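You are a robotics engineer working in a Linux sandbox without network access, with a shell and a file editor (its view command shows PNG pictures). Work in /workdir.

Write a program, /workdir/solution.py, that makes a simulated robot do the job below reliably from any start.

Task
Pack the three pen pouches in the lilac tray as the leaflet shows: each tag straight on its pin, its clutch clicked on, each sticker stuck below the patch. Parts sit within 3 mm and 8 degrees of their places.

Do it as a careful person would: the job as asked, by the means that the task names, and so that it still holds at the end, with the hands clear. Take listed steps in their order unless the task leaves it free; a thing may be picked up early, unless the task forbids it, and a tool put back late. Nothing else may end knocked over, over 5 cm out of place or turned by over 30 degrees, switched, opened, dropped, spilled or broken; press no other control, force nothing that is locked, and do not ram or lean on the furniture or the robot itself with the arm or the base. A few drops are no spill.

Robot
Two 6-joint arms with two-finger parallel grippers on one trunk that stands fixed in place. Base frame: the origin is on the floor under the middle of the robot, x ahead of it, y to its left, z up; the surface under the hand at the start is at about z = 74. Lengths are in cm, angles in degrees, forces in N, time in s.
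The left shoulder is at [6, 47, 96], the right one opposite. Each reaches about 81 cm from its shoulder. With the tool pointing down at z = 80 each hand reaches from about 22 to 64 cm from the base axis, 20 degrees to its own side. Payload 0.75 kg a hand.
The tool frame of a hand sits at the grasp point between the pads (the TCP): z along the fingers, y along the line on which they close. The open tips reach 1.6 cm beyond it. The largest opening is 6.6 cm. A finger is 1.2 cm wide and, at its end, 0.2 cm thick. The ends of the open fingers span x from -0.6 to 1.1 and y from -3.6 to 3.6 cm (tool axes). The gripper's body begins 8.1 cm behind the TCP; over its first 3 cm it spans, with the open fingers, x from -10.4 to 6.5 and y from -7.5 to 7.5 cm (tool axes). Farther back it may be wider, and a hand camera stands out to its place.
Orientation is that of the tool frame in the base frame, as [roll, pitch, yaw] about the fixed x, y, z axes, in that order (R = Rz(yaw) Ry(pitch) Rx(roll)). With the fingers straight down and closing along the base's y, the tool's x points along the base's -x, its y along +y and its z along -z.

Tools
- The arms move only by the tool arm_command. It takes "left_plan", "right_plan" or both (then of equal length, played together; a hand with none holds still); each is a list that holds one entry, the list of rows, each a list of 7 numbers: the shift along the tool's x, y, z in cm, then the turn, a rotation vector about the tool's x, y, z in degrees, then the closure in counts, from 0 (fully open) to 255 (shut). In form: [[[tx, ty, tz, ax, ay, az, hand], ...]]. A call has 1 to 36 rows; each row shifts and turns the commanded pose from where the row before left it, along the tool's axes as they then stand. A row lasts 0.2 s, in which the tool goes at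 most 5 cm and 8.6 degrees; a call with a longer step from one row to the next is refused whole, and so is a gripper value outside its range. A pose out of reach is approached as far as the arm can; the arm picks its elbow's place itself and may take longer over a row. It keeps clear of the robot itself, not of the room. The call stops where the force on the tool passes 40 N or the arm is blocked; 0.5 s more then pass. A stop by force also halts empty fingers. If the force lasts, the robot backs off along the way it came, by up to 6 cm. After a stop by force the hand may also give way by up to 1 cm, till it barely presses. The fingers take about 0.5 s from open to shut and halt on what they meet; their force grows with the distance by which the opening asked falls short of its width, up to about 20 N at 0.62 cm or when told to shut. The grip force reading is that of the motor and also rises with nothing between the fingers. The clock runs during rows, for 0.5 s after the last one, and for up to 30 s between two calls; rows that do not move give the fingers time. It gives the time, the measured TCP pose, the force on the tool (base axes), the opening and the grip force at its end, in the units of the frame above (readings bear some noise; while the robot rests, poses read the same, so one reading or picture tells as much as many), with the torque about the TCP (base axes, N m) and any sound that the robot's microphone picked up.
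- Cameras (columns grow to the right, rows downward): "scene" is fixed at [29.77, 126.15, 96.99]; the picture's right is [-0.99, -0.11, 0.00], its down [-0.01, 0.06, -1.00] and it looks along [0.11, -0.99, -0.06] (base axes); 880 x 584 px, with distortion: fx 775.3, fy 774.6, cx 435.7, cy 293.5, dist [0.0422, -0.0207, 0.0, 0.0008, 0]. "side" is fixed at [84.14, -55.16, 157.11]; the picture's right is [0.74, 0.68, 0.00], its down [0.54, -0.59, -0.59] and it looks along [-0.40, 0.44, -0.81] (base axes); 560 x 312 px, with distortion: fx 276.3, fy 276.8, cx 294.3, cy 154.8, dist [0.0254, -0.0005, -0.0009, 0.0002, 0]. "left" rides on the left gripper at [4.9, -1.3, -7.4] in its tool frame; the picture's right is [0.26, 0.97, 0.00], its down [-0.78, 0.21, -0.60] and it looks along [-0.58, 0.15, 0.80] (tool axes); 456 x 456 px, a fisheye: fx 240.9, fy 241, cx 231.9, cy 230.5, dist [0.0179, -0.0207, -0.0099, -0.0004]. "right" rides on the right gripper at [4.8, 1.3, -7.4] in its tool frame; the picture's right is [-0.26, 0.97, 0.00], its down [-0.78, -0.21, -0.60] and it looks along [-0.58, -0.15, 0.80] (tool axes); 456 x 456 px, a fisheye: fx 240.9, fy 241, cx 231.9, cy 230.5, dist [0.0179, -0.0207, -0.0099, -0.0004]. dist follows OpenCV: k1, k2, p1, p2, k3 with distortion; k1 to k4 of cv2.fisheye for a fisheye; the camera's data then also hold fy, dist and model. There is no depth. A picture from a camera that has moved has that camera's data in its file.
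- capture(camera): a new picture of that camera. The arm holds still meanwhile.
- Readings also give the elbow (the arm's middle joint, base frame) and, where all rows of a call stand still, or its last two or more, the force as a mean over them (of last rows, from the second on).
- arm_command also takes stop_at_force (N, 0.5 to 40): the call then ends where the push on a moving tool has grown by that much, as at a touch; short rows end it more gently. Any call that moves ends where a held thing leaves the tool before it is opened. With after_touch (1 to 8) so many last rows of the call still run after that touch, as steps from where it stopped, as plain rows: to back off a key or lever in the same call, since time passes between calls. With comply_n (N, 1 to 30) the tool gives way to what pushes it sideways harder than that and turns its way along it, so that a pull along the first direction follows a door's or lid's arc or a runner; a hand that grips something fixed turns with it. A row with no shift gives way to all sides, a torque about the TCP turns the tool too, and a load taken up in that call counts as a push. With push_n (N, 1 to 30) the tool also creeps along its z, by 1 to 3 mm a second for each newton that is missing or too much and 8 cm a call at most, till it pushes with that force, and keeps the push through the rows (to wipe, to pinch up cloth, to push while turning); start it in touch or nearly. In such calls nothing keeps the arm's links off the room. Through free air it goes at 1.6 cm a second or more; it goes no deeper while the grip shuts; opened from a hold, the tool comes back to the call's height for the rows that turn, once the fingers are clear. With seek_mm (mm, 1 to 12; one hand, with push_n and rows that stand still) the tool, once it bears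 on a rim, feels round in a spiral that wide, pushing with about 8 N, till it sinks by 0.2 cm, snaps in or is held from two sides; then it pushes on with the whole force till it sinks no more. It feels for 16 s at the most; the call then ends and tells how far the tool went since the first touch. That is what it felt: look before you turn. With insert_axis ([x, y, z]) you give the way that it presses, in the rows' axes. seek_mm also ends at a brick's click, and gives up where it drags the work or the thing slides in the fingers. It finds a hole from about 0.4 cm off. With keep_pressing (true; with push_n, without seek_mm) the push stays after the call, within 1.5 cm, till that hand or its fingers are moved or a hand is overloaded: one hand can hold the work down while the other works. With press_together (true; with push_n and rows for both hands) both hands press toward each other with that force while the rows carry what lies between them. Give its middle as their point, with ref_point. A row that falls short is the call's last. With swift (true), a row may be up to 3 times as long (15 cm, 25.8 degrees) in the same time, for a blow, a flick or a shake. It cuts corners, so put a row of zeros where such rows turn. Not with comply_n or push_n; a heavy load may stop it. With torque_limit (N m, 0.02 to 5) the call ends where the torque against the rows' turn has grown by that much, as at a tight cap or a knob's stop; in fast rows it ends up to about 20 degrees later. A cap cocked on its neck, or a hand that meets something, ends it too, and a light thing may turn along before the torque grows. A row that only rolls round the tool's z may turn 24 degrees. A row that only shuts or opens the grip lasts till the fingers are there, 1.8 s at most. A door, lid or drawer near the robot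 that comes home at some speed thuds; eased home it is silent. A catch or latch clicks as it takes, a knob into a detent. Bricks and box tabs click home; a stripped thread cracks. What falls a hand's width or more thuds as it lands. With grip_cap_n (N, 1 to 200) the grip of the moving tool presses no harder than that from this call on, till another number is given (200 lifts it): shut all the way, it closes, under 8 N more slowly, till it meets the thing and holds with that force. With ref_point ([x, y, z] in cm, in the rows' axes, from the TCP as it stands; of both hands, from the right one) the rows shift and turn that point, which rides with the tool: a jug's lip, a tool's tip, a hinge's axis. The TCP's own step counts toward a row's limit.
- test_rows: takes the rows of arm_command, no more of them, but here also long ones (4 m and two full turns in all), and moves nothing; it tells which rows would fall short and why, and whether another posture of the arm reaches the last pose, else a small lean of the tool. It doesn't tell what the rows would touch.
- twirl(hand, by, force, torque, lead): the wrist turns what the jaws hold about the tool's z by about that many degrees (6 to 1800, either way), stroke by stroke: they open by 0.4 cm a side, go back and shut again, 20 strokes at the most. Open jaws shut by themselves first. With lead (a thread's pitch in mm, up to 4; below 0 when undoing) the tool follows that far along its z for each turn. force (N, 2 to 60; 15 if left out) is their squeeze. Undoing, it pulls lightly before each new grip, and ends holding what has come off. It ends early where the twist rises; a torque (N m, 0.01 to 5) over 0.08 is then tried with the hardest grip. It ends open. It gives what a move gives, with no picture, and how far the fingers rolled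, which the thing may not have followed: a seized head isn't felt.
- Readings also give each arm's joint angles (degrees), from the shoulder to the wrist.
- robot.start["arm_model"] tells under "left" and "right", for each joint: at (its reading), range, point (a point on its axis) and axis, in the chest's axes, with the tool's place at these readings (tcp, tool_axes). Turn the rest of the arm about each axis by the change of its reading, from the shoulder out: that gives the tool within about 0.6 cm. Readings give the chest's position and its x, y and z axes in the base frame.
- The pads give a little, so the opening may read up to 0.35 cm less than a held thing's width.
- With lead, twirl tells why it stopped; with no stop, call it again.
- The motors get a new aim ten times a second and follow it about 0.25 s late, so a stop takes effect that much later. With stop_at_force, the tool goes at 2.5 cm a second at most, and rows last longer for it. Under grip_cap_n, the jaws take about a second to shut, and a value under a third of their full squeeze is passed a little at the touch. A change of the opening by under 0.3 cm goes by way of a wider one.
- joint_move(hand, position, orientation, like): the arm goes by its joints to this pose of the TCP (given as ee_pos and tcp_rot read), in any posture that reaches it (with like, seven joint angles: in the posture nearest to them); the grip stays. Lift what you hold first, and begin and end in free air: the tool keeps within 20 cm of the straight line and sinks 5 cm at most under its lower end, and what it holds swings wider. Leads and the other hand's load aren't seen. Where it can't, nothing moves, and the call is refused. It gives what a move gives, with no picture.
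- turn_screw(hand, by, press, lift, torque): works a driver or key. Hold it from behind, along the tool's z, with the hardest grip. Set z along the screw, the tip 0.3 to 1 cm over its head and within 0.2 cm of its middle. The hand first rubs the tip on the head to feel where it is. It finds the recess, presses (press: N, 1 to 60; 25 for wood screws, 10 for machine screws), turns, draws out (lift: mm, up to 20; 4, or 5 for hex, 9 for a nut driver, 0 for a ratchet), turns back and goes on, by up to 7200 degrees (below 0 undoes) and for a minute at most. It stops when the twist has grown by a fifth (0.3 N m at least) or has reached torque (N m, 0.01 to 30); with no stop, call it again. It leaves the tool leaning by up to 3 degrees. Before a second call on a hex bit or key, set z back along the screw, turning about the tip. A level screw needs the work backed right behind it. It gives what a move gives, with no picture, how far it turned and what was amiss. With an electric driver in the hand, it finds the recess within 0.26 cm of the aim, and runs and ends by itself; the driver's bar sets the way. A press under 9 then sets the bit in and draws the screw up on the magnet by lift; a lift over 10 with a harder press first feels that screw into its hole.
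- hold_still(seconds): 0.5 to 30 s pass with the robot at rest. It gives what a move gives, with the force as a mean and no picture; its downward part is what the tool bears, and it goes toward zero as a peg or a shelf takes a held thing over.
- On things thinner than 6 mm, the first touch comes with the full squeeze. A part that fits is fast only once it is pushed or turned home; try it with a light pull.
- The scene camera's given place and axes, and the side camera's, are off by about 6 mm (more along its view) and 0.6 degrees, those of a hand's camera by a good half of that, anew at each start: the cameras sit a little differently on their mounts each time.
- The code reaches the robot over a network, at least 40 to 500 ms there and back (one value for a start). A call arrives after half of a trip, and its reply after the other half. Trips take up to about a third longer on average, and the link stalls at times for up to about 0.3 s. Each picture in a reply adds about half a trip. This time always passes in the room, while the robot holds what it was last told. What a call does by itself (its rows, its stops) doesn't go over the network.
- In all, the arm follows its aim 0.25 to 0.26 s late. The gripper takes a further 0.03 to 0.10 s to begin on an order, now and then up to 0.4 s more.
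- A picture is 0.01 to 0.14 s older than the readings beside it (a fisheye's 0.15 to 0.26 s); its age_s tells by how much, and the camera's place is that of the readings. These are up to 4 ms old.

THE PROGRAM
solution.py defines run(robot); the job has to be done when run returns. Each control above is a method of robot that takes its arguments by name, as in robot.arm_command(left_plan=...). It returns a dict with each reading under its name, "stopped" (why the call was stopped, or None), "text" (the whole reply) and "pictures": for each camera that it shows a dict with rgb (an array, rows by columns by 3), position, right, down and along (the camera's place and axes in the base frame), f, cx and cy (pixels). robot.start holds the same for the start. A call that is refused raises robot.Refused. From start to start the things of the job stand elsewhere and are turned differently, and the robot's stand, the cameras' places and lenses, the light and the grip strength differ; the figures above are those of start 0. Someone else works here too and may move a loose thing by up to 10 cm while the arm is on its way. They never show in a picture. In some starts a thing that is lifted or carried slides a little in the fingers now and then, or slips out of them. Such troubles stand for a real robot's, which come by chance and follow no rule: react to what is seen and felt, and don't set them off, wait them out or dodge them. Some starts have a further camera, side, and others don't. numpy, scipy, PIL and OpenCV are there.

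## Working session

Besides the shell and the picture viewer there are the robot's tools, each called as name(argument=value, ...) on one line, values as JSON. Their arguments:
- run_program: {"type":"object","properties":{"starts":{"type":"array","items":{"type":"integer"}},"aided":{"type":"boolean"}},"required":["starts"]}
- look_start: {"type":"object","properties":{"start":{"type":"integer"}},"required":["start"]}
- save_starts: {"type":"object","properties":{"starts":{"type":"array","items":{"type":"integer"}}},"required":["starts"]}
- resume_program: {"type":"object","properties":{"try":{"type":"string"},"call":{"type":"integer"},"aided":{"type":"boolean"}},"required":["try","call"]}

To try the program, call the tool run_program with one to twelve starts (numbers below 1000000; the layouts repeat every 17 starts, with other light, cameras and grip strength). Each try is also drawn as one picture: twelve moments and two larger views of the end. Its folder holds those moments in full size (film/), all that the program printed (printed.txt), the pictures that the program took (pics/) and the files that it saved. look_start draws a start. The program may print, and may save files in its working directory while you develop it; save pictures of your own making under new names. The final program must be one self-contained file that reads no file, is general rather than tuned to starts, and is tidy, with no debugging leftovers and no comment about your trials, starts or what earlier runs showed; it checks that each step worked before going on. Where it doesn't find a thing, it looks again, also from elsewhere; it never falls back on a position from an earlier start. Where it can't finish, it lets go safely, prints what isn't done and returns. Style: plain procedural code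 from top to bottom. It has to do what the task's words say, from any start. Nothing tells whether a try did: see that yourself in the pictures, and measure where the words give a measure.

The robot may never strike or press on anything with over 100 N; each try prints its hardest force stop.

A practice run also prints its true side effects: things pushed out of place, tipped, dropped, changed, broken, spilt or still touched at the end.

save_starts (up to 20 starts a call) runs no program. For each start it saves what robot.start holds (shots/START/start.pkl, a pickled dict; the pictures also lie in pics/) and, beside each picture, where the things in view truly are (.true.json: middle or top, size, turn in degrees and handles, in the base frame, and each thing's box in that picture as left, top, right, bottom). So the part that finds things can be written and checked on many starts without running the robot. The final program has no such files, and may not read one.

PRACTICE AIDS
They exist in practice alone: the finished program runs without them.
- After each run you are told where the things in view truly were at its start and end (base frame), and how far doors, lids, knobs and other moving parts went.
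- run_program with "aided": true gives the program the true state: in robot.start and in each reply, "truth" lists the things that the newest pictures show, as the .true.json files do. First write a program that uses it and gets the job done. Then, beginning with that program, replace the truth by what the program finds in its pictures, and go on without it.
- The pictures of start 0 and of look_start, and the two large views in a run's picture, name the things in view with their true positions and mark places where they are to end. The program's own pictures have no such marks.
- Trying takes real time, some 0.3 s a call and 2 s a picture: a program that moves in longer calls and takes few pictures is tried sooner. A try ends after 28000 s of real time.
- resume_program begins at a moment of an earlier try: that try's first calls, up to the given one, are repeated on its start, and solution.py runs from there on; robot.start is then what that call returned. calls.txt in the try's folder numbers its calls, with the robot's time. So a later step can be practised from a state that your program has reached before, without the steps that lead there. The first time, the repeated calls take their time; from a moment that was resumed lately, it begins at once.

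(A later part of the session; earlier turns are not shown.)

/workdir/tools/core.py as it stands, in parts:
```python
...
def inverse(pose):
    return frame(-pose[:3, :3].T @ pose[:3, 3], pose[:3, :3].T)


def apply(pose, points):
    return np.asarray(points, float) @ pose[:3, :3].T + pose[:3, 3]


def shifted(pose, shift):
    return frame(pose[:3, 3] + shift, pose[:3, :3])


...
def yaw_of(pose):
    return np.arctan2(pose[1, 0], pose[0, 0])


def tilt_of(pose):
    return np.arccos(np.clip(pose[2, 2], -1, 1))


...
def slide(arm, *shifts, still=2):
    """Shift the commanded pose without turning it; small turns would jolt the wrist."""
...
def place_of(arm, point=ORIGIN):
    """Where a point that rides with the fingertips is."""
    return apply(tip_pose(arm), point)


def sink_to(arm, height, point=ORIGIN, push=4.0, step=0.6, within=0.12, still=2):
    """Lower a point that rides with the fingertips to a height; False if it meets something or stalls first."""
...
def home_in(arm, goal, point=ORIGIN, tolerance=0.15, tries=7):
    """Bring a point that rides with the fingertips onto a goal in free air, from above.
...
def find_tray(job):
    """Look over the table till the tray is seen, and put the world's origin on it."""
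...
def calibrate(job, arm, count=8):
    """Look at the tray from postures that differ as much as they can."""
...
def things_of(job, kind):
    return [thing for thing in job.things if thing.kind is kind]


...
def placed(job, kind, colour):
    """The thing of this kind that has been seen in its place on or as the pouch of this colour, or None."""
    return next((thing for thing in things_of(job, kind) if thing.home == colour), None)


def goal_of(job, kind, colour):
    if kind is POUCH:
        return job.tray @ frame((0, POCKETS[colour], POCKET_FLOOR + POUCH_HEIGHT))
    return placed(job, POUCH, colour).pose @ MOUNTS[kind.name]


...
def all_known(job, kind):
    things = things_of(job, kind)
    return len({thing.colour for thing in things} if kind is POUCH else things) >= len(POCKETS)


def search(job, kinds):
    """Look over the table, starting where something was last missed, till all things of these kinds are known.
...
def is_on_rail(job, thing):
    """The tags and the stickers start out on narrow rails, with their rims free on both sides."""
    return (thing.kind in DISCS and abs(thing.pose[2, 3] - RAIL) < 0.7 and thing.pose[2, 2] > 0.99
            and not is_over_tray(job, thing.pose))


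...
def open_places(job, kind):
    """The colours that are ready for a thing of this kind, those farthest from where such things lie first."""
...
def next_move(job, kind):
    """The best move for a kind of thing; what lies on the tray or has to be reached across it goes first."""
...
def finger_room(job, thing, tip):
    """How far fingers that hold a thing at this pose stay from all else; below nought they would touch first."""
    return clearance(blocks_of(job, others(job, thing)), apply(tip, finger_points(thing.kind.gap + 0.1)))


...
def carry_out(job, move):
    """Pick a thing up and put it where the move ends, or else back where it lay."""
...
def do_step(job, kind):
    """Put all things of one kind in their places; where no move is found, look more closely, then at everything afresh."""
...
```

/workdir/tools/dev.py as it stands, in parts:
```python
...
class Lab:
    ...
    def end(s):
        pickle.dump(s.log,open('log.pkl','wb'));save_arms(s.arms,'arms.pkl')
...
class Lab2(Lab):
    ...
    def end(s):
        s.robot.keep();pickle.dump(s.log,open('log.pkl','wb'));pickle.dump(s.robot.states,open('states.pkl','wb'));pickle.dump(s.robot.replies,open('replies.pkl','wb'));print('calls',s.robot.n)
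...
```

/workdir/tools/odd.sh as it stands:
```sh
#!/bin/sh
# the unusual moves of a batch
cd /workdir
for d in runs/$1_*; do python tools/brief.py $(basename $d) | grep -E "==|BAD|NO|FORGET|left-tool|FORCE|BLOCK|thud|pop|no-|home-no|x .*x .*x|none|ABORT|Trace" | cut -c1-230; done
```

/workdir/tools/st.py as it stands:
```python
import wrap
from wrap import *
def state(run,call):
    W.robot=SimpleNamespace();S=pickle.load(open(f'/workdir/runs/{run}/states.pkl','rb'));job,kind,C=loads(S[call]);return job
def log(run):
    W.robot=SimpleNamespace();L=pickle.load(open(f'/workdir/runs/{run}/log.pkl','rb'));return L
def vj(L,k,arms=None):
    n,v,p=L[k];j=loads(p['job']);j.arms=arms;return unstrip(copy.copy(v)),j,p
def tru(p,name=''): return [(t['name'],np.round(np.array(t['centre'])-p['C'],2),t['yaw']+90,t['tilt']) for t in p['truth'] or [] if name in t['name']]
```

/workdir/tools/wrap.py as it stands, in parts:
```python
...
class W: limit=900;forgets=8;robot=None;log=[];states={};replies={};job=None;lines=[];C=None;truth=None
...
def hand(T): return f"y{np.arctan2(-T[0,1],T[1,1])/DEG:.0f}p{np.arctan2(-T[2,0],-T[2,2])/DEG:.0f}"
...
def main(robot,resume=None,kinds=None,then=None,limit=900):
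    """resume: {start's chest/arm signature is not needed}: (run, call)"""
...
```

run_program(starts=[30001,30002,30003,30004,30005,30006,30007,30008,30009,30010,30011,30012], aided=true)

```text
start 30001: the program ran to its end; ended at 1333 s after 603 calls; force stops 0; side effects: none; picture: runs/067_start30001/film.png
truly, at the start (base frame, cm): black pen pouch middle [42.1, 19.0, 77.0], turned -88.0 degrees; small hang tag middle [35.9, -26.5, 76.2], turned -87.0 degrees; domed sticker middle [35.9, -41.1, 76.3], turned -90.0 degrees; blue pen pouch middle [53.1, 10.9, 77.0], turned 83.0 degrees; small hang tag middle [42.5, -26.5, 76.2], turned -94.0 degrees; domed sticker middle [42.5, -41.1, 76.3], turned -90.0 degrees; red pen pouch middle [50.9, 28.9, 77.0], turned 112.0 degrees; small hang tag middle [49.1, -26.5, 76.2], turned -88.0 degrees; domed sticker middle [49.1, -41.1, 76.3], turned -90.0 degrees; pin clutch middle [55.4, -36.2, 74.6], turned -115.0 degrees; pin clutch middle [58.0, -42.7, 74.6], turned -86.0 degrees; pin clutch middle [57.9, -25.4, 74.6], turned 162.0 degrees; lilac packing tray middle [43.3, -7.5, 75.7], turned -90.0 degrees; green work board middle [42.5, -7.5, 75.0], turned -90.0 degrees
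truly, at the end (base frame, cm): black pen pouch middle [43.6, 0.4, 77.4], turned -89.0 degrees; small hang tag middle [48.4, -15.6, 78.6], turned -89.0 degrees; domed sticker middle [38.3, -15.4, 78.6], turned -91.0 degrees; blue pen pouch middle [43.6, -7.6, 77.4], turned -90.0 degrees; small hang tag middle [48.6, 0.4, 78.6], turned -88.0 degrees; domed sticker middle [38.4, -7.4, 78.6], turned -89.0 degrees; red pen pouch middle [43.4, -15.5, 77.4], turned -91.0 degrees; small hang tag middle [48.5, -7.6, 78.6], turned -87.0 degrees; domed sticker middle [38.4, 0.5, 78.7], turned -89.0 degrees; pin clutch middle [49.7, -15.6, 79.3], turned -71.0 degrees; pin clutch middle [49.8, 0.5, 79.3], turned -41.0 degrees; pin clutch middle [49.8, -7.6, 79.3], turned -164.0 degrees
calls 603 views 88 real 1003 cpu 35 home 12

start 30002: the program ran to its end; ended at 1315 s after 548 calls; force stops 0; side effects: none; picture: runs/067_start30002/film.png
truly, at the start (base frame, cm): black pen pouch middle [44.0, 15.1, 77.0], turned -85.0 degrees; small hang tag middle [40.9, -31.5, 76.2], turned -87.0 degrees; domed sticker middle [40.9, -46.1, 76.3], turned -90.0 degrees; blue pen pouch middle [51.2, 5.0, 77.0], turned -85.0 degrees; small hang tag middle [47.5, -31.5, 76.2], turned -94.0 degrees; domed sticker middle [47.5, -46.1, 76.3], turned -90.0 degrees; red pen pouch middle [48.7, 27.3, 76.9], turned 59.0 degrees; small hang tag middle [54.1, -31.5, 76.2], turned -88.0 degrees; domed sticker middle [54.1, -46.1, 76.3], turned -90.0 degrees; pin clutch middle [29.1, -40.4, 74.6], turned 136.0 degrees; pin clutch middle [62.2, -23.9, 74.6], turned 171.0 degrees; pin clutch middle [60.4, -19.3, 74.6], turned -127.0 degrees; lilac packing tray middle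 [48.3, -12.5, 75.7], turned -90.0 degrees; green work board middle [47.5, -12.5, 75.0], turned -90.0 degrees; tagging leaflet middle [80.9, -17.8, 87.3], turned -70.0 degrees
truly, at the end (base frame, cm): black pen pouch middle [48.4, -4.3, 77.4], turned -90.0 degrees; small hang tag middle [53.5, -20.5, 78.6], turned -90.0 degrees; domed sticker middle [43.2, -20.5, 78.6], turned -90.0 degrees; blue pen pouch middle [48.6, -12.4, 77.4], turned -91.0 degrees; small hang tag middle [53.3, -4.4, 78.6], turned -85.0 degrees; domed sticker middle [43.2, -4.5, 78.6], turned -89.0 degrees; red pen pouch middle [48.5, -20.5, 77.4], turned -91.0 degrees; small hang tag middle [53.5, -12.5, 78.6], turned -87.0 degrees; domed sticker middle [43.4, -12.4, 78.6], turned -90.0 degrees; pin clutch middle [54.8, -20.6, 79.3], turned 154.0 degrees; pin clutch middle [54.7, -4.3, 79.3], turned -175.0 degrees; pin clutch middle [54.8, -12.5, 79.3], turned -82.0 degrees
calls 548 views 96 real 1011 cpu 55 home 12

start 30003: the program ran to its end; ended at 1279 s after 592 calls; force stops 0; side effects: none; picture: runs/067_start30003/film.png
truly, at the start (base frame, cm): black pen pouch middle [36.7, 32.9, 76.1], turned 65.0 degrees; small hang tag middle [35.9, -31.5, 76.2], turned -87.0 degrees; domed sticker middle [35.9, -46.1, 76.3], turned -90.0 degrees; blue pen pouch middle [44.6, 7.4, 77.0], turned -92.0 degrees; small hang tag middle [42.5, -31.5, 76.2], turned -94.0 degrees; domed sticker middle [42.5, -46.1, 76.3], turned -90.0 degrees; red pen pouch middle [49.2, 19.5, 77.0], turned 81.0 degrees; small hang tag middle [49.1, -31.5, 76.2], turned -88.0 degrees; domed sticker middle [49.1, -46.1, 76.3], turned -90.0 degrees; pin clutch middle [57.3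, -41.7, 74.6], turned -97.0 degrees; pin clutch middle [52.0, -38.9, 75.5], turned 124.0 degrees; pin clutch middle [60.0, -31.7, 74.6], turned -132.0 degrees; lilac packing tray middle [43.3, -12.5, 75.7], turned -90.0 degrees; green work board middle [42.5, -12.5, 75.0], turned -90.0 degrees
truly, at the end (base frame, cm): black pen pouch middle [43.5, -4.2, 77.4], turned -90.0 degrees; small hang tag middle [48.5, -20.4, 78.6], turned -88.0 degrees; domed sticker middle [38.4, -20.3, 78.6], turned -90.0 degrees; blue pen pouch middle [43.6, -12.3, 77.4], turned -91.0 degrees; small hang tag middle [48.4, -4.3, 78.6], turned -88.0 degrees; domed sticker middle [38.3, -4.3, 78.6], turned -90.0 degrees; red pen pouch middle [43.5, -20.3, 77.4], turned -90.0 degrees; small hang tag middle [48.6, -12.3, 78.6], turned -87.0 degrees; domed sticker middle [38.6, -12.4, 78.6], turned -91.0 degrees; pin clutch middle [49.8, -12.4, 79.3], turned -53.0 degrees; pin clutch middle [49.7, -4.2, 79.3], turned 155.0 degrees; pin clutch middle [49.8, -20.3, 79.3], turned -87.0 degrees; green work board middle [42.5, -12.5, 75.0], turned -90.0 degrees
calls 592 views 85 real 971 cpu 36 home 12

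start 30004: the program ran to its end; ended at 1108 s after 516 calls; force stops 0; side effects: none; picture: runs/067_start30004/film.png
truly, at the start (base frame, cm): black pen pouch middle [36.1, 18.1, 77.0], turned -174.0 degrees; small hang tag middle [35.9, -31.5, 76.2], turned -87.0 degrees; domed sticker middle [35.9, -46.1, 76.3], turned -90.0 degrees; blue pen pouch middle [42.5, 5.5, 77.0], turned -91.0 degrees; small hang tag middle [42.5, -31.5, 76.2], turned -94.0 degrees; domed sticker middle [42.5, -46.1, 76.3], turned -90.0 degrees; red pen pouch middle [47.4, 28.1, 76.8], turned -12.0 degrees; small hang tag middle [49.1, -31.5, 76.2], turned -88.0 degrees; domed sticker middle [49.1, -46.1, 76.3], turned -90.0 degrees; pin clutch middle [58.1, -17.5, 74.6], turned -150.0 degrees; pin clutch middle [31.1, -57.0, 74.6], turned -156.0 degrees; pin clutch middle [51.0, -26.9, 75.5], turned -92.0 degrees; lilac packing tray middle [43.3, -12.5, 75.7], turned -90.0 degrees; green work board middle [42.5, -12.5, 75.0], turned -90.0 degrees
truly, at the end (base frame, cm): black pen pouch middle [43.4, -4.2, 77.4], turned -90.0 degrees; small hang tag middle [48.3, -20.4, 78.6], turned -90.0 degrees; domed sticker middle [38.2, -12.4, 78.6], turned -88.0 degrees; blue pen pouch middle [43.4, -12.3, 77.4], turned -91.0 degrees; small hang tag middle [48.4, -4.4, 78.6], turned -85.0 degrees; domed sticker middle [38.2, -4.3, 78.6], turned -90.0 degrees; red pen pouch middle [43.4, -20.4, 77.4], turned -90.0 degrees; small hang tag middle [48.3, -12.3, 78.6], turned -91.0 degrees; domed sticker middle [38.4, -20.3, 78.6], turned -92.0 degrees; pin clutch middle [49.6, -12.3, 79.3], turned -106.0 degrees; pin clutch middle [49.6, -20.4, 79.3], turned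 159.0 degrees; pin clutch middle [49.7, -4.3, 79.3], turned -122.0 degrees; green work board middle [42.5, -12.5, 75.0], turned -90.0 degrees
calls 516 views 82 real 893 cpu 34 home 12

start 30005: the program ran to its end; ended at 1077 s after 472 calls; force stops 0; side effects: none; picture: runs/067_start30005/film.png
truly, at the start (base frame, cm): black pen pouch middle [42.1, 14.0, 77.0], turned -88.0 degrees; small hang tag middle [35.9, -31.5, 76.2], turned -87.0 degrees; domed sticker middle [35.9, -46.1, 76.3], turned -90.0 degrees; blue pen pouch middle [42.5, 5.5, 77.0], turned -91.0 degrees; small hang tag middle [42.5, -31.5, 76.2], turned -94.0 degrees; domed sticker middle [42.5, -46.1, 76.3], turned -90.0 degrees; red pen pouch middle [47.0, 30.0, 76.1], turned -83.0 degrees; small hang tag middle [49.1, -31.5, 76.2], turned -88.0 degrees; domed sticker middle [49.1, -46.1, 76.3], turned -90.0 degrees; pin clutch middle [45.8, -39.8, 75.5], turned 151.0 degrees; pin clutch middle [31.9, -47.5, 75.5], turned 128.0 degrees; pin clutch middle [59.0, -52.7, 74.6], turned -105.0 degrees; lilac packing tray middle [43.3, -12.5, 75.7], turned -90.0 degrees; green work board middle [42.5, -12.5, 75.0], turned -90.0 degrees; tagging leaflet middle [76.0, -7.2, 87.3], turned -101.0 degrees
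truly, at the end (base frame, cm): black pen pouch middle [43.7, -4.1, 77.4], turned -91.0 degrees; small hang tag middle [48.4, -20.2, 78.6], turned -86.0 degrees; domed sticker middle [38.4, -19.8, 78.6], turned -92.0 degrees; blue pen pouch middle [43.5, -12.1, 77.4], turned -91.0 degrees; small hang tag middle [48.7, -4.3, 78.6], turned -87.0 degrees; domed sticker middle [38.6, -3.9, 78.6], turned -91.0 degrees; red pen pouch middle [43.5, -19.9, 77.4], turned -91.0 degrees; small hang tag middle [48.4, -12.3, 78.6], turned -88.0 degrees; domed sticker middle [38.4, -12.1, 78.7], turned -91.0 degrees; pin clutch middle [49.7, -12.2, 79.3], turned 179.0 degrees; pin clutch middle [49.7, -20.0, 79.3], turned 143.0 degrees; pin clutch middle [50.0, -4.2, 79.3], turned -61.0 degrees; green work board middle [42.5, -12.5, 75.0], turned -90.0 degrees; lilac packing tray middle [43.5, -12.1, 75.7], turned -91.0 degrees
calls 472 views 78 real 838 cpu 32 home 12

start 30006: the program ran to its end; ended at 1373 s after 522 calls; force stops 0; side effects: none; picture: runs/067_start30006/film.png
truly, at the start (base frame, cm): black pen pouch middle [51.7, 15.5, 77.0], turned -107.0 degrees; small hang tag middle [40.9, -31.5, 76.2], turned -87.0 degrees; domed sticker middle [40.9, -46.1, 76.3], turned -90.0 degrees; blue pen pouch middle [47.5, 5.5, 77.0], turned -91.0 degrees; small hang tag middle [47.5, -31.5, 76.2], turned -94.0 degrees; domed sticker middle [47.5, -46.1, 76.3], turned -90.0 degrees; red pen pouch middle [48.4, 28.0, 76.8], turned 67.0 degrees; small hang tag middle [54.1, -31.5, 76.2], turned -88.0 degrees; domed sticker middle [54.1, -46.1, 76.3], turned -90.0 degrees; pin clutch middle [31.5, -35.4, 74.6], turned 151.0 degrees; pin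 clutch middle [69.4, -32.6, 74.6], turned -175.0 degrees; pin clutch middle [33.7, -17.0, 74.6], turned 4.0 degrees; lilac packing tray middle [48.3, -12.5, 75.7], turned -90.0 degrees; green work board middle [47.5, -12.5, 75.0], turned -90.0 degrees
truly, at the end (base frame, cm): black pen pouch middle [48.4, -4.3, 77.4], turned -90.0 degrees; small hang tag middle [53.5, -20.4, 78.6], turned -90.0 degrees; domed sticker middle [43.5, -20.4, 78.6], turned -89.0 degrees; blue pen pouch middle [48.5, -12.5, 77.4], turned -90.0 degrees; small hang tag middle [53.4, -4.2, 78.6], turned -91.0 degrees; domed sticker middle [43.5, -12.4, 78.6], turned -90.0 degrees; red pen pouch middle [48.5, -20.5, 77.4], turned -89.0 degrees; small hang tag middle [53.4, -12.5, 78.6], turned -88.0 degrees; domed sticker middle [43.3, -4.4, 78.6], turned -90.0 degrees; pin clutch middle [54.8, -20.4, 79.3], turned 167.0 degrees; pin clutch middle [54.7, -4.3, 79.3], turned -145.0 degrees; pin clutch middle [54.8, -12.5, 79.3], turned 34.0 degrees
calls 522 views 80 real 988 cpu 34 home 12

start 30007: the program ran to its end; ended at 1285 s after 527 calls; force stops 0; side effects: none; picture: runs/067_start30007/film.png
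truly, at the start (base frame, cm): black pen pouch middle [42.0, 28.5, 77.0], turned 94.0 degrees; small hang tag middle [45.9, -16.5, 76.2], turned -87.0 degrees; domed sticker middle [45.9, -31.1, 76.3], turned -90.0 degrees; blue pen pouch middle [64.9, 27.9, 76.9], turned -78.0 degrees; small hang tag middle [52.5, -16.5, 76.2], turned -94.0 degrees; domed sticker middle [52.5, -31.1, 76.3], turned -90.0 degrees; red pen pouch middle [51.1, 45.1, 76.1], turned -84.0 degrees; small hang tag middle [59.1, -16.5, 76.2], turned -88.0 degrees; domed sticker middle [59.1, -31.1, 76.3], turned -90.0 degrees; pin clutch middle [46.0, -40.8, 74.6], turned 0.0 degrees; pin clutch middle [34.7, -7.5, 74.6], turned 30.0 degrees; pin clutch middle [62.8, -22.6, 75.5], turned -77.0 degrees; green work board middle [52.5, 2.5, 75.0], turned -90.0 degrees; lilac packing tray middle [53.3, 2.5, 75.7], turned -90.0 degrees
truly, at the end (base frame, cm): black pen pouch middle [53.4, 10.6, 77.4], turned -90.0 degrees; small hang tag middle [58.3, -5.5, 78.6], turned -89.0 degrees; domed sticker middle [48.2, -5.4, 78.6], turned -90.0 degrees; blue pen pouch middle [53.4, 2.6, 77.4], turned -90.0 degrees; small hang tag middle [58.3, 10.5, 78.6], turned -88.0 degrees; domed sticker middle [48.5, 2.8, 78.6], turned -91.0 degrees; red pen pouch middle [53.4, -5.5, 77.4], turned -90.0 degrees; small hang tag middle [58.4, 2.5, 78.6], turned -90.0 degrees; domed sticker middle [48.2, 10.7, 78.6], turned -91.0 degrees; pin clutch middle [59.7, -5.4, 79.3], turned 120.0 degrees; pin clutch middle [59.6, 10.6, 79.3], turned 45.0 degrees; pin clutch middle [59.7, 2.6, 79.3], turned -32.0 degrees
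calls 527 views 79 real 961 cpu 33 home 12

start 30008: the program ran to its end; ended at 1242 s after 552 calls; force stops 0; side effects: none; picture: runs/067_start30008/film.png
truly, at the start (base frame, cm): black pen pouch middle [47.1, 24.0, 77.0], turned -88.0 degrees; small hang tag middle [40.9, -21.5, 76.2], turned -87.0 degrees; domed sticker middle [40.9, -36.1, 76.3], turned -90.0 degrees; blue pen pouch middle [47.5, 15.5, 77.0], turned -91.0 degrees; small hang tag middle [47.5, -21.5, 76.2], turned -94.0 degrees; domed sticker middle [47.5, -36.1, 76.3], turned -90.0 degrees; red pen pouch middle [40.0, 35.4, 77.0], turned 101.0 degrees; small hang tag middle [54.1, -21.5, 76.2], turned -88.0 degrees; domed sticker middle [54.1, -36.1, 76.3], turned -90.0 degrees; pin clutch middle [32.5, 11.2, 74.6], turned -103.0 degrees; pin clutch middle [35.7, -26.0, 75.5], turned 54.0 degrees; pin clutch middle [53.6, -48.6, 74.6], turned 34.0 degrees; lilac packing tray middle [48.3, -2.5, 75.7], turned -90.0 degrees; green work board middle [47.5, -2.5, 75.0], turned -90.0 degrees
truly, at the end (base frame, cm): black pen pouch middle [48.6, 5.6, 77.4], turned -91.0 degrees; small hang tag middle [53.4, -2.5, 78.6], turned -87.0 degrees; domed sticker middle [43.3, -2.3, 78.6], turned -89.0 degrees; blue pen pouch middle [48.5, -2.4, 77.4], turned -90.0 degrees; small hang tag middle [53.5, -10.7, 78.6], turned -86.0 degrees; domed sticker middle [43.4, -10.7, 78.6], turned -91.0 degrees; red pen pouch middle [48.5, -10.6, 77.4], turned -91.0 degrees; small hang tag middle [53.5, 5.6, 78.6], turned -90.0 degrees; domed sticker middle [43.5, 5.7, 78.6], turned -91.0 degrees; pin clutch middle [54.8, 5.5, 79.3], turned -132.0 degrees; pin clutch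 middle [54.7, -10.7, 79.3], turned 56.0 degrees; pin clutch middle [54.8, -2.4, 79.3], turned 140.0 degrees
calls 552 views 83 real 922 cpu 37 home 12

start 30009: the program ran to its end; ended at 1281 s after 559 calls; force stops 0; side effects: none; picture: runs/067_start30009/film.png
truly, at the start (base frame, cm): black pen pouch middle [49.5, 26.7, 77.0], turned 89.0 degrees; small hang tag middle [45.9, -21.5, 76.2], turned -87.0 degrees; domed sticker middle [45.9, -36.1, 76.3], turned -90.0 degrees; blue pen pouch middle [52.5, 15.5, 77.0], turned -91.0 degrees; small hang tag middle [52.5, -21.5, 76.2], turned -94.0 degrees; domed sticker middle [52.5, -36.1, 76.3], turned -90.0 degrees; red pen pouch middle [58.0, 35.5, 77.0], turned 96.0 degrees; small hang tag middle [59.1, -21.5, 76.2], turned -88.0 degrees; domed sticker middle [59.1, -36.1, 76.3], turned -90.0 degrees; pin clutch middle [37.0, -36.5, 74.6], turned -52.0 degrees; pin clutch middle [67.0, -16.3, 74.6], turned -14.0 degrees; pin clutch middle [48.3, -42.3, 74.6], turned -123.0 degrees; lilac packing tray middle [53.3, -2.5, 75.7], turned -90.0 degrees; green work board middle [52.5, -2.5, 75.0], turned -90.0 degrees
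truly, at the end (base frame, cm): black pen pouch middle [53.5, 5.6, 77.4], turned -90.0 degrees; small hang tag middle [58.4, -10.5, 78.6], turned -88.0 degrees; domed sticker middle [48.4, -10.7, 78.6], turned -90.0 degrees; blue pen pouch middle [53.6, -2.4, 77.4], turned -90.0 degrees; small hang tag middle [58.5, 5.4, 78.6], turned -87.0 degrees; domed sticker middle [48.4, -2.5, 78.6], turned -90.0 degrees; red pen pouch middle [53.4, -10.5, 77.4], turned -90.0 degrees; small hang tag middle [58.5, -2.5, 78.6], turned -87.0 degrees; domed sticker middle [48.5, 5.5, 78.6], turned -90.0 degrees; pin clutch middle [59.8, -2.5, 79.3], turned -126.0 degrees; pin clutch middle [59.8, 5.5, 79.3], turned -13.0 degrees; pin clutch middle [59.7, -10.4, 79.3], turned -167.0 degrees
truly, parts that move: brown mailer right front ear turns from 90 (shut) to 0 (open) degrees: -0 at the start, -0 to -0 on the way, -0 at the end
calls 559 views 82 real 957 cpu 35 home 12

start 30010: the program ran to its end; ended at 1423 s after 623 calls; force stops 0; side effects: none; picture: runs/067_start30010/film.png
truly, at the start (base frame, cm): black pen pouch middle [32.4, 28.8, 77.0], turned -86.0 degrees; small hang tag middle [35.9, -16.5, 76.2], turned -87.0 degrees; domed sticker middle [35.9, -31.1, 76.3], turned -90.0 degrees; blue pen pouch middle [42.5, 20.5, 77.0], turned -91.0 degrees; small hang tag middle [42.5, -16.5, 76.2], turned -94.0 degrees; domed sticker middle [42.5, -31.1, 76.3], turned -90.0 degrees; red pen pouch middle [52.5, 35.9, 77.0], turned -96.0 degrees; small hang tag middle [49.1, -16.5, 76.2], turned -88.0 degrees; domed sticker middle [49.1, -31.1, 76.3], turned -90.0 degrees; pin clutch middle [50.9, -39.6, 74.6], turned -82.0 degrees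; pin clutch middle [33.2, -45.7, 74.6], turned 136.0 degrees; pin clutch middle [27.8, -5.6, 74.6], turned 76.0 degrees; lilac packing tray middle [43.3, 2.5, 75.7], turned -90.0 degrees; green work board middle [42.5, 2.5, 75.0], turned -90.0 degrees
truly, at the end (base frame, cm): black pen pouch middle [43.7, 10.6, 77.4], turned -90.0 degrees; small hang tag middle [48.5, -5.4, 78.6], turned -92.0 degrees; domed sticker middle [38.4, -5.3, 78.6], turned -90.0 degrees; blue pen pouch middle [43.6, 2.7, 77.4], turned -90.0 degrees; small hang tag middle [48.5, 2.5, 78.6], turned -85.0 degrees; domed sticker middle [38.4, 2.7, 78.6], turned -90.0 degrees; red pen pouch middle [43.6, -5.4, 77.4], turned -90.0 degrees; small hang tag middle [48.6, 10.6, 78.6], turned -92.0 degrees; domed sticker middle [38.6, 10.6, 78.6], turned -91.0 degrees; pin clutch middle [49.8, 2.7, 79.3], turned -12.0 degrees; pin clutch middle [50.0, 10.6, 79.3], turned -73.0 degrees; pin clutch middle [49.9, -5.5, 79.3], turned -52.0 degrees
calls 623 views 90 real 1105 cpu 61 home 12

start 30011: the program ran to its end; ended at 1210 s after 539 calls; force stops 0; side effects: none; picture: runs/067_start30011/film.png
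truly, at the start (base frame, cm): black pen pouch middle [43.1, 10.0, 77.0], turned 85.0 degrees; small hang tag middle [40.9, -36.5, 76.2], turned -87.0 degrees; domed sticker middle [40.9, -51.1, 76.3], turned -90.0 degrees; blue pen pouch middle [47.5, 0.5, 77.0], turned -91.0 degrees; small hang tag middle [47.5, -36.5, 76.2], turned -94.0 degrees; domed sticker middle [47.5, -51.1, 76.3], turned -90.0 degrees; red pen pouch middle [48.2, 24.5, 76.7], turned -149.0 degrees; small hang tag middle [54.1, -36.5, 76.2], turned -88.0 degrees; domed sticker middle [54.1, -51.1, 76.3], turned -90.0 degrees; pin clutch middle [30.5, -27.3, 74.6], turned 178.0 degrees; pin clutch middle [35.0, -62.3, 74.6], turned -118.0 degrees; pin clutch middle [69.0, -30.7, 74.6], turned -177.0 degrees; lilac packing tray middle [48.3, -17.5, 75.7], turned -90.0 degrees; green work board middle [47.5, -17.5, 75.0], turned -90.0 degrees; tagging leaflet middle [82.7, -23.9, 87.3], turned -90.0 degrees
truly, at the end (base frame, cm): black pen pouch middle [48.6, -9.6, 77.4], turned -90.0 degrees; small hang tag middle [53.5, -17.6, 78.6], turned -89.0 degrees; domed sticker middle [43.3, -25.5, 78.6], turned -90.0 degrees; blue pen pouch middle [48.5, -17.4, 77.4], turned -91.0 degrees; small hang tag middle [53.5, -9.5, 78.6], turned -90.0 degrees; domed sticker middle [43.3, -17.3, 78.6], turned -91.0 degrees; red pen pouch middle [48.4, -25.4, 77.4], turned -91.0 degrees; small hang tag middle [53.3, -25.6, 78.6], turned -90.0 degrees; domed sticker middle [43.3, -9.7, 78.6], turned -90.0 degrees; pin clutch middle [54.8, -17.5, 79.3], turned 177.0 degrees; pin clutch middle [54.6, -25.5, 79.3], turned -164.0 degrees; pin clutch middle [54.8, -9.6, 79.3], turned -131.0 degrees;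 green work board middle [47.5, -17.5, 75.0], turned -90.0 degrees; lilac packing tray middle [48.4, -17.5, 75.7], turned -90.0 degrees
calls 539 views 83 real 949 cpu 38 home 12

start 30012: the program ran to its end; ended at 1491 s after 586 calls; force stops 0; side effects: none; picture: runs/067_start30012/film.png
truly, at the start (base frame, cm): black pen pouch middle [42.1, 19.0, 77.0], turned -88.0 degrees; small hang tag middle [35.9, -26.5, 76.2], turned -87.0 degrees; domed sticker middle [35.9, -41.1, 76.3], turned -90.0 degrees; blue pen pouch middle [42.5, 10.5, 77.0], turned -91.0 degrees; small hang tag middle [42.5, -26.5, 76.2], turned -94.0 degrees; domed sticker middle [42.5, -41.1, 76.3], turned -90.0 degrees; red pen pouch middle [46.1, 40.5, 76.1], turned -88.0 degrees; small hang tag middle [49.1, -26.5, 76.2], turned -88.0 degrees; domed sticker middle [49.1, -41.1, 76.3], turned -90.0 degrees; pin clutch middle [63.4, -45.3, 74.6], turned -66.0 degrees; pin clutch middle [57.6, -29.7, 74.6], turned -91.0 degrees; pin clutch middle [29.7, -27.2, 74.6], turned -85.0 degrees; lilac packing tray middle [43.3, -7.5, 75.7], turned -90.0 degrees; green work board middle [42.5, -7.5, 75.0], turned -90.0 degrees
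truly, at the end (base frame, cm): black pen pouch middle [43.6, 0.7, 77.4], turned -91.0 degrees; small hang tag middle [48.5, -7.4, 78.6], turned -88.0 degrees; domed sticker middle [38.4, -15.3, 78.6], turned -91.0 degrees; blue pen pouch middle [43.5, -7.4, 77.4], turned -91.0 degrees; small hang tag middle [48.6, 0.6, 78.6], turned -89.0 degrees; domed sticker middle [38.3, -7.4, 78.6], turned -91.0 degrees; red pen pouch middle [43.6, -15.3, 77.4], turned -91.0 degrees; small hang tag middle [48.5, -15.3, 78.6], turned -93.0 degrees; domed sticker middle [38.5, 0.7, 78.6], turned -91.0 degrees; pin clutch middle [49.8, -7.4, 79.3], turned -20.0 degrees; pin clutch middle [49.9, 0.7, 79.3], turned -88.0 degrees; pin clutch middle [49.8, -15.4, 79.3], turned -40.0 degrees
calls 586 views 91 real 1102 cpu 34 home 12
```

```bash
cd /workdir && sh tools/odd.sh 067; cd tools; python judge3.py 067
```

```text
== 067_start30001
358 sticker r (5,-33,-0) y-0p10>black y0p10 BAD(.05,.25,-.03 y-2 t0)
403 sticker l (-4,8,2) y-12p5>black y-10p5 BAD(-.02,-.39,-.14 y0 t0)
== 067_start30002
356 clutch r (-19,-27,-1) y15p-10>red y-45p-10 FORGET SEEN-NO PICK-NO 2.69 [search 363: 3]
== 067_start30003
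426 sticker r (5,-33,-0) y-0p5>blue y0p5 BAD(-.12,.36,-.05 y-1 t0)
== 067_start30004
== 067_start30005
116 pouch r (-0,18,1) y-1p30>blue y-0p30 unseen no-tray ok(-.05,-.15,.03 y0 t0)
== 067_start30006
425 sticker r (-7,-33,-0) y-0p5>red y-0p5 BAD(-.14,-.21,-.02 y-5 t0)
== 067_start30007
== 067_start30008
189 tag r (-0,-19,-0) y45p20>blue y51p20 shift(-0.1,-0.2,0.2 y-2 t6) !left-tool@206 home-no x FORGET [search 210: 3]
416 sticker r (-0,-33,-0) y-0p10>blue y-1p10 !left-toolthud@428 FORGET [search 434: 3]
== 067_start30009
== 067_start30010
204 clutch l (-15,-8,-1) y-45p0>black y-46p0 SEEN-NO PICK-NO 2.65
208 clutch r (7,-42,-1) y90p45>black y44p45 SEEN-NO PICK-NO 2.7
415 sticker r (5,-33,-0) y40p25>black y41p25 BAD(.01,.28,-.01 y-1 t0)
== 067_start30011
== 067_start30012
463 sticker r (-7,-33,-0) y-0p5>red y1p5 BAD(.01,.36,-.05 y-2 t0)
067_start30001 | pouch 1.4mm 1deg | tag 1.2mm 3deg | sticker 2.2mm 1deg
067_start30002 | pouch 2.2mm 1deg | tag 1.2mm 5deg | sticker 2.2mm 1deg
067_start30003 | pouch 2.0mm 1deg | tag 1.3mm 4deg | sticker 2.1mm 0deg
067_start30004 | pouch 2.0mm 1deg | tag 2.2mm 5deg | sticker 2.1mm 3deg
067_start30005 | pouch 2.4mm 0deg | tag 2.1mm 5deg | sticker 1.1mm 1deg
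067_start30006 | pouch 2.0mm 1deg | tag 1.3mm 2deg | sticker 2.1mm 0deg
067_start30007 | pouch 1.0mm 0deg | tag 1.3mm 2deg | sticker 2.8mm 1deg
067_start30008 | pouch 2.2mm 1deg | tag 1.0mm 5deg | sticker 1.9mm 1deg
067_start30009 | pouch 2.8mm 0deg | tag 2.2mm 3deg | sticker 2.2mm 0deg
067_start30010 | pouch 2.0mm 0deg | tag 2.0mm 5deg | sticker 1.4mm 1deg
067_start30011 | pouch 2.2mm 1deg | tag 1.4mm 2deg | sticker 2.2mm 1deg
067_start30012 | pouch 1.0mm 1deg | tag 1.2mm 3deg | sticker 1.3mm 0deg
pouch 36 mean [ 0.08  0.06 -0.28] sd [0.08 0.09 0.56] dist pct [1.   2.24 2.42 2.83] turn [0. 1. 1. 1.]
tag 36 mean [ 0.02 -0.04  1.89] sd [0.05 0.09 2.04] dist pct [1.02 1.7  2.15 2.15] turn [2. 5. 5. 5.]
sticker 36 mean [-0.03 -0.02  0.08] sd [0.09 0.12 0.79] dist pct [1.41 2.24 2.24 2.83] turn [0.   1.   1.95 3.  ]
```

```bash
cd /workdir/tools && cat > t71.py <<'EOF'
from st import *
import glob,re
rows=[]
for d in sorted(glob.glob('/workdir/runs/06[134567]_*')):
    try: T=open(d+'/trace.txt').read().split('\n');R=pickle.load(open(d+'/replies.pkl','rb'))
    except Exception: continue
    cur=None
    for l in T:
        w=l.split()
        if len(w)<3: continue
        if w[1]=='MOVE':
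            cur=dict(run=d.split('/')[-1],hand=w[3],grip=w[-1],n=int(w[0]),again=',2.' in w[5]) if w[2]=='sticker' and len(w)>6 else None
        elif cur and w[1]=='lowered' and w[2]=='True':
            a=re.findall(r'\[([^\]]*)\]',l);cur['low']=np.array(a[0].split(),float);cur['F']=np.array(a[1].split(),float);cur['c']=int(w[0])
        elif cur and w[1]=='held': cur['hc']=int(w[0]);cur['hl']=l
        elif cur and w[1]=='CHECK' and 'low' in cur:
            m=re.search(r'\((-?[\d.]+),(-?[\d.]+),(-?[\d.]+) y(-?\d+)',l);cur['end']=np.array(m.groups(),float)
            c=cur['c'];cur['tips']=[R[k]['tip'] for k in (c-1,c,c+1,c+2) if k in R];cur['R']=[R.get(k) for k in range(c-4,c+16)];rows.append(cur);cur=None
pickle.dump(rows,open('/workdir/v/stk.pkl','wb'))
print(len(rows))
E=np.array([r['end'] for r in rows]);L=np.array([r['low'] for r in rows]);print(E.mean(0),E.std(0),L.mean(0),L.std(0))
D=E[:,:2]-L[:,:2];print('after lowered',D.mean(0),D.std(0));print(np.histogram(D[:,1],np.arange(-.5,.51,.05))[0])
for r,dd in sorted(zip(rows,D),key=lambda x:-abs(x[1][1]))[:24]:
    t=r['tips'];print(r['run'],r['n'],r['hand'][0],r['grip'],r['again'],'low',r['low'],'end',r['end'][:2],'F',np.round(r['F'],1),'open',np.round(t[2]-t[1],2),'rise',np.round(t[3]-t[2],2))
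EOF
python t71.py
```

```text
192
[-0.02 -0.   -0.06 -0.2 ] [0.09 0.13 0.05 1.07] [ 0.03  0.05 -0.  ] [0.06 0.07 0.07]
after lowered [-0.05 -0.05] [0.07 0.13]
[ 0  0  0  3  9 10  7 19 44 45 24  9  4  8  4  2  2  1  0  0]
061_start257 515 r y0p10 False low [0.04 0.08 0.23] end [-0.03 -0.45] F [-7.3 -6.7  8.7] open [ 0.12 -0.06  0.05] rise [-0.02  0.02  2.55]
065_start20026 382 r y-0p5 False low [-0.    0.05 -0.03] end [-0.03  0.41] F [0.9 2.9 7.7] open [0.03 0.02 0.01] rise [-0.11 -0.09  2.64]
067_start30001 403 l y-10p5 True low [ 0.01 -0.05  0.03] end [-0.02 -0.39] F [-0.4  2.2  7.6] open [-0.06 -0.14  0.05] rise [-0.01  0.04  2.47]
065_start20030 594 r y0p5 False low [0.11 0.09 0.04] end [ 0.04 -0.23] F [-4.1 -2.6  9. ] open [ 0.11  0.04 -0.13] rise [-0.05 -0.05  2.48]
067_start30012 463 r y1p5 False low [0.04 0.04 0.05] end [0.01 0.36] F [-2.2 -1.3 10.9] open [ 0.05  0.04 -0.04] rise [ 0.06 -0.06  2.78]
066_start20033 579 r y10p5 False low [ 0.06  0.15 -0.03] end [-0.1   0.47] F [-2.9 -1.4  9.6] open [ 0.03  0.12 -0.01] rise [0.   0.01 2.61]
067_start30008 480 r y0p5 False low [ 0.06  0.1  -0.06] end [-0.06 -0.21] F [-3.8 -3.1  8. ] open [ 0.06  0.08 -0.09] rise [-0.05  0.02  2.44]
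063_start1006 448 r y0p5 False low [0.03 0.09 0.06] end [-0.03 -0.21] F [3.1 4.8 8.2] open [-0.07 -0.02 -0.08] rise [-0.06 -0.04  2.7 ]
063_start1004 349 r y-1p5 False low [ 0.07  0.13 -0.11] end [-0.1  -0.16] F [-3.6 -3.2  8.5] open [ 0.1   0.03 -0.1 ] rise [-0.06 -0.19  2.38]
064_start1024 553 r y1p5 False low [ 0.02  0.07 -0.05] end [-0.01 -0.21] F [-0.   1.   8.9] open [ 0.09  0.05 -0.07] rise [ 0.01 -0.01  2.53]
065_start20028 502 r y21p30 True low [-0.    0.06 -0.08] end [-0.05 -0.22] F [-3.  -2.7  8. ] open [ 0.02 -0.01  0.  ] rise [0.13 0.01 2.69]
061_start235 354 r y0p5 False low [0.05 0.08 0.07] end [-0.08 -0.19] F [4.9 6.7 9.2] open [ 0.08 -0.02 -0.12] rise [-0.01  0.09  2.64]
061_start257 421 l y-1p5 True low [ 0.03 -0.07 -0.01] end [0.01 0.2 ] F [0.5 0.3 8.3] open [ 0.06 -0.06 -0.09] rise [0.03 0.02 2.42]
063_start1006 387 r y-0p5 False low [ 0.02  0.05 -0.03] end [ 0.04 -0.22] F [-4.7 -4.6  8.1] open [ 0.08  0.07 -0.08] rise [0.03 0.06 2.62]
064_start1019 389 r y0p5 False low [-0.    0.04 -0.07] end [-0.05 -0.23] F [-2.6 -2.1  9.6] open [ 0.08  0.06 -0.11] rise [-0.04  0.    2.64]
063_start1001 518 r y-0p5 False low [ 0.01  0.16 -0.03] end [-0.02 -0.1 ] F [1.5 3.1 9.1] open [ 0.13 -0.06 -0.06] rise [ 0.04 -0.07  2.48]
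065_start20031 525 r y-0p15 False low [ 0.02  0.09 -0.05] end [-0.04 -0.17] F [1.6 4.2 8. ] open [ 0.04  0.03 -0.12] rise [-0.01 -0.03  2.44]
063_start1003 334 r y0p5 False low [-0.02  0.07  0.03] end [-0.15 -0.18] F [-1.1 -0.   8.2] open [ 0.09  0.06 -0.07] rise [0.04 0.05 2.59]
064_start1013 500 r y-0p5 False low [ 0.02 -0.04  0.13] end [-0.01  0.21] F [-2.3 -0.3 11. ] open [0.06 0.   0.02] rise [-0.03  0.03  2.74]
061_start240 405 r y50p40 False low [ 0.1   0.17 -0.07] end [-0.09 -0.07] F [ -9.8 -14.2   9.2] open [ 0.06 -0.08  0.05] rise [-0.05 -0.04  2.43]
064_start1019 430 r y1p5 False low [ 0.11  0.09 -0.05] end [0.02 0.33] F [ 0.6  1.2 10.6] open [0.02 0.06 0.04] rise [ 0.09 -0.05  2.68]
063_start1007 456 r y30p30 False low [0.06 0.09 0.03] end [ 0.15 -0.14] F [-6.4 -9.   8.2] open [ 0.23  0.08 -0.01] rise [ 0.1  -0.18  2.15]
067_start30009 500 r y1p5 False low [ 0.13  0.06 -0.01] end [ 0.07 -0.17] F [1.9 2.6 8.8] open [ 0.04  0.01 -0.1 ] rise [-0.15  0.05  2.44]
063_start1005 594 l y-10p10 False low [ 0.09 -0.17  0.25] end [0.19 0.05] F [-10.6  12.3   7.2] open [ 0.07 -0.07 -0.03] rise [0.09 0.   2.09]
```

```bash
cd /workdir && cat > tools/x1.py <<'EOF'
import wrap
from wrap import *
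S=SimpleNamespace(mode='A',low=None)
def lower(job, move, held, goal, attempt):
    arm, thing, kind = move.arm, move.thing, move.thing.kind
    if kind is not STICKER or not move.colour: return S.orig(job,move,held,goal,attempt)
    goal0=goal
    if S.mode!='C': goal = shifted(goal, arm.meant[:, 2] * (-0.25, -0.25, 0))
    lead, target = apply(held, kind.lead), apply(goal, kind.lead)
    if not home_in(arm, target + (0, 0, kind.hover), lead, kind.tolerance): return False
    rest = target[2] + max(0, -finger_room(job, thing, goal @ inverse(held)))
    sink_to(arm, rest + 0.3, lead, push=3, step=0.4)
    if S.mode=='C': sink_to(arm, rest - 0.08, lead, push=1.5, step=0.2)
    else: sink_to(arm, rest - 0.3, lead, push=4, step=0.2)
    if S.mode=='B':
        for _ in range(4):
            slide(arm,(0,0,0.25))
            if arm.force[2]<arm.drag+0.5: break
    S.low=(np.round(place_of(arm,lead)-apply(goal0,kind.lead),2),round(float(arm.force[2]-arm.drag),1))
    return place_of(arm, lead)[2] < rest + 0.4
def pack(job):
    if not (find_tray(job) and all(core.calibrate(job, arm) for arm in job.arms.values())): return
    job.hint = np.array([0, 25, 0]);core.search(job, KINDS);core.do_step(job,POUCH)
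    S.orig=core.lower;core.lower=lower;core.press_down=lambda *a:None
    out=[];first=int(abs(job.arms['left'].errors[0])*1e5)
    for i in range(25):
        S.mode='ABCD'[(i+first)%4];STICKER.release=3.58 if S.mode=='D' else 3.75;S.low=None
        st=things_of(job,STICKER)
        for t in st: t.failures=0
        if not open_places(job,STICKER): placed(job,STICKER,list(POCKETS)[i%3]).home=None
        if not all_known(job,STICKER): core.search(job,[STICKER])
        m=core.next_move(job,STICKER)
        if not m: break
        fresh=is_on_rail(job,m.thing);core.carry_out(job,m)
        if S.low and m.colour and any(t is m.thing for t in job.things):
            e=inverse(goal_of(job,STICKER,m.colour))@m.thing.pose
            out.append(dict(mode=S.mode,fresh=fresh,hand=m.arm.hand,grip=hand(m.end@m.grip),low=S.low[0],F=S.low[1],end=e[:3,3],yaw=yaw_of(e)/DEG,tilt=tilt_of(e)/DEG,call=W.robot.n))
        else: out.append(dict(mode=S.mode,lost=True,call=W.robot.n))
        pickle.dump(out,open('x1.pkl','wb'))
def run(robot):
    core.pack=pack;wrap.main(robot,limit=1000)
EOF
cat > solution.py <<'EOF'
import sys; sys.path.insert(0,'/workdir/tools')
import x1
def run(robot): x1.run(robot)
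EOF
cd tools && python -c "import x1"
```

```text
(no output)
```

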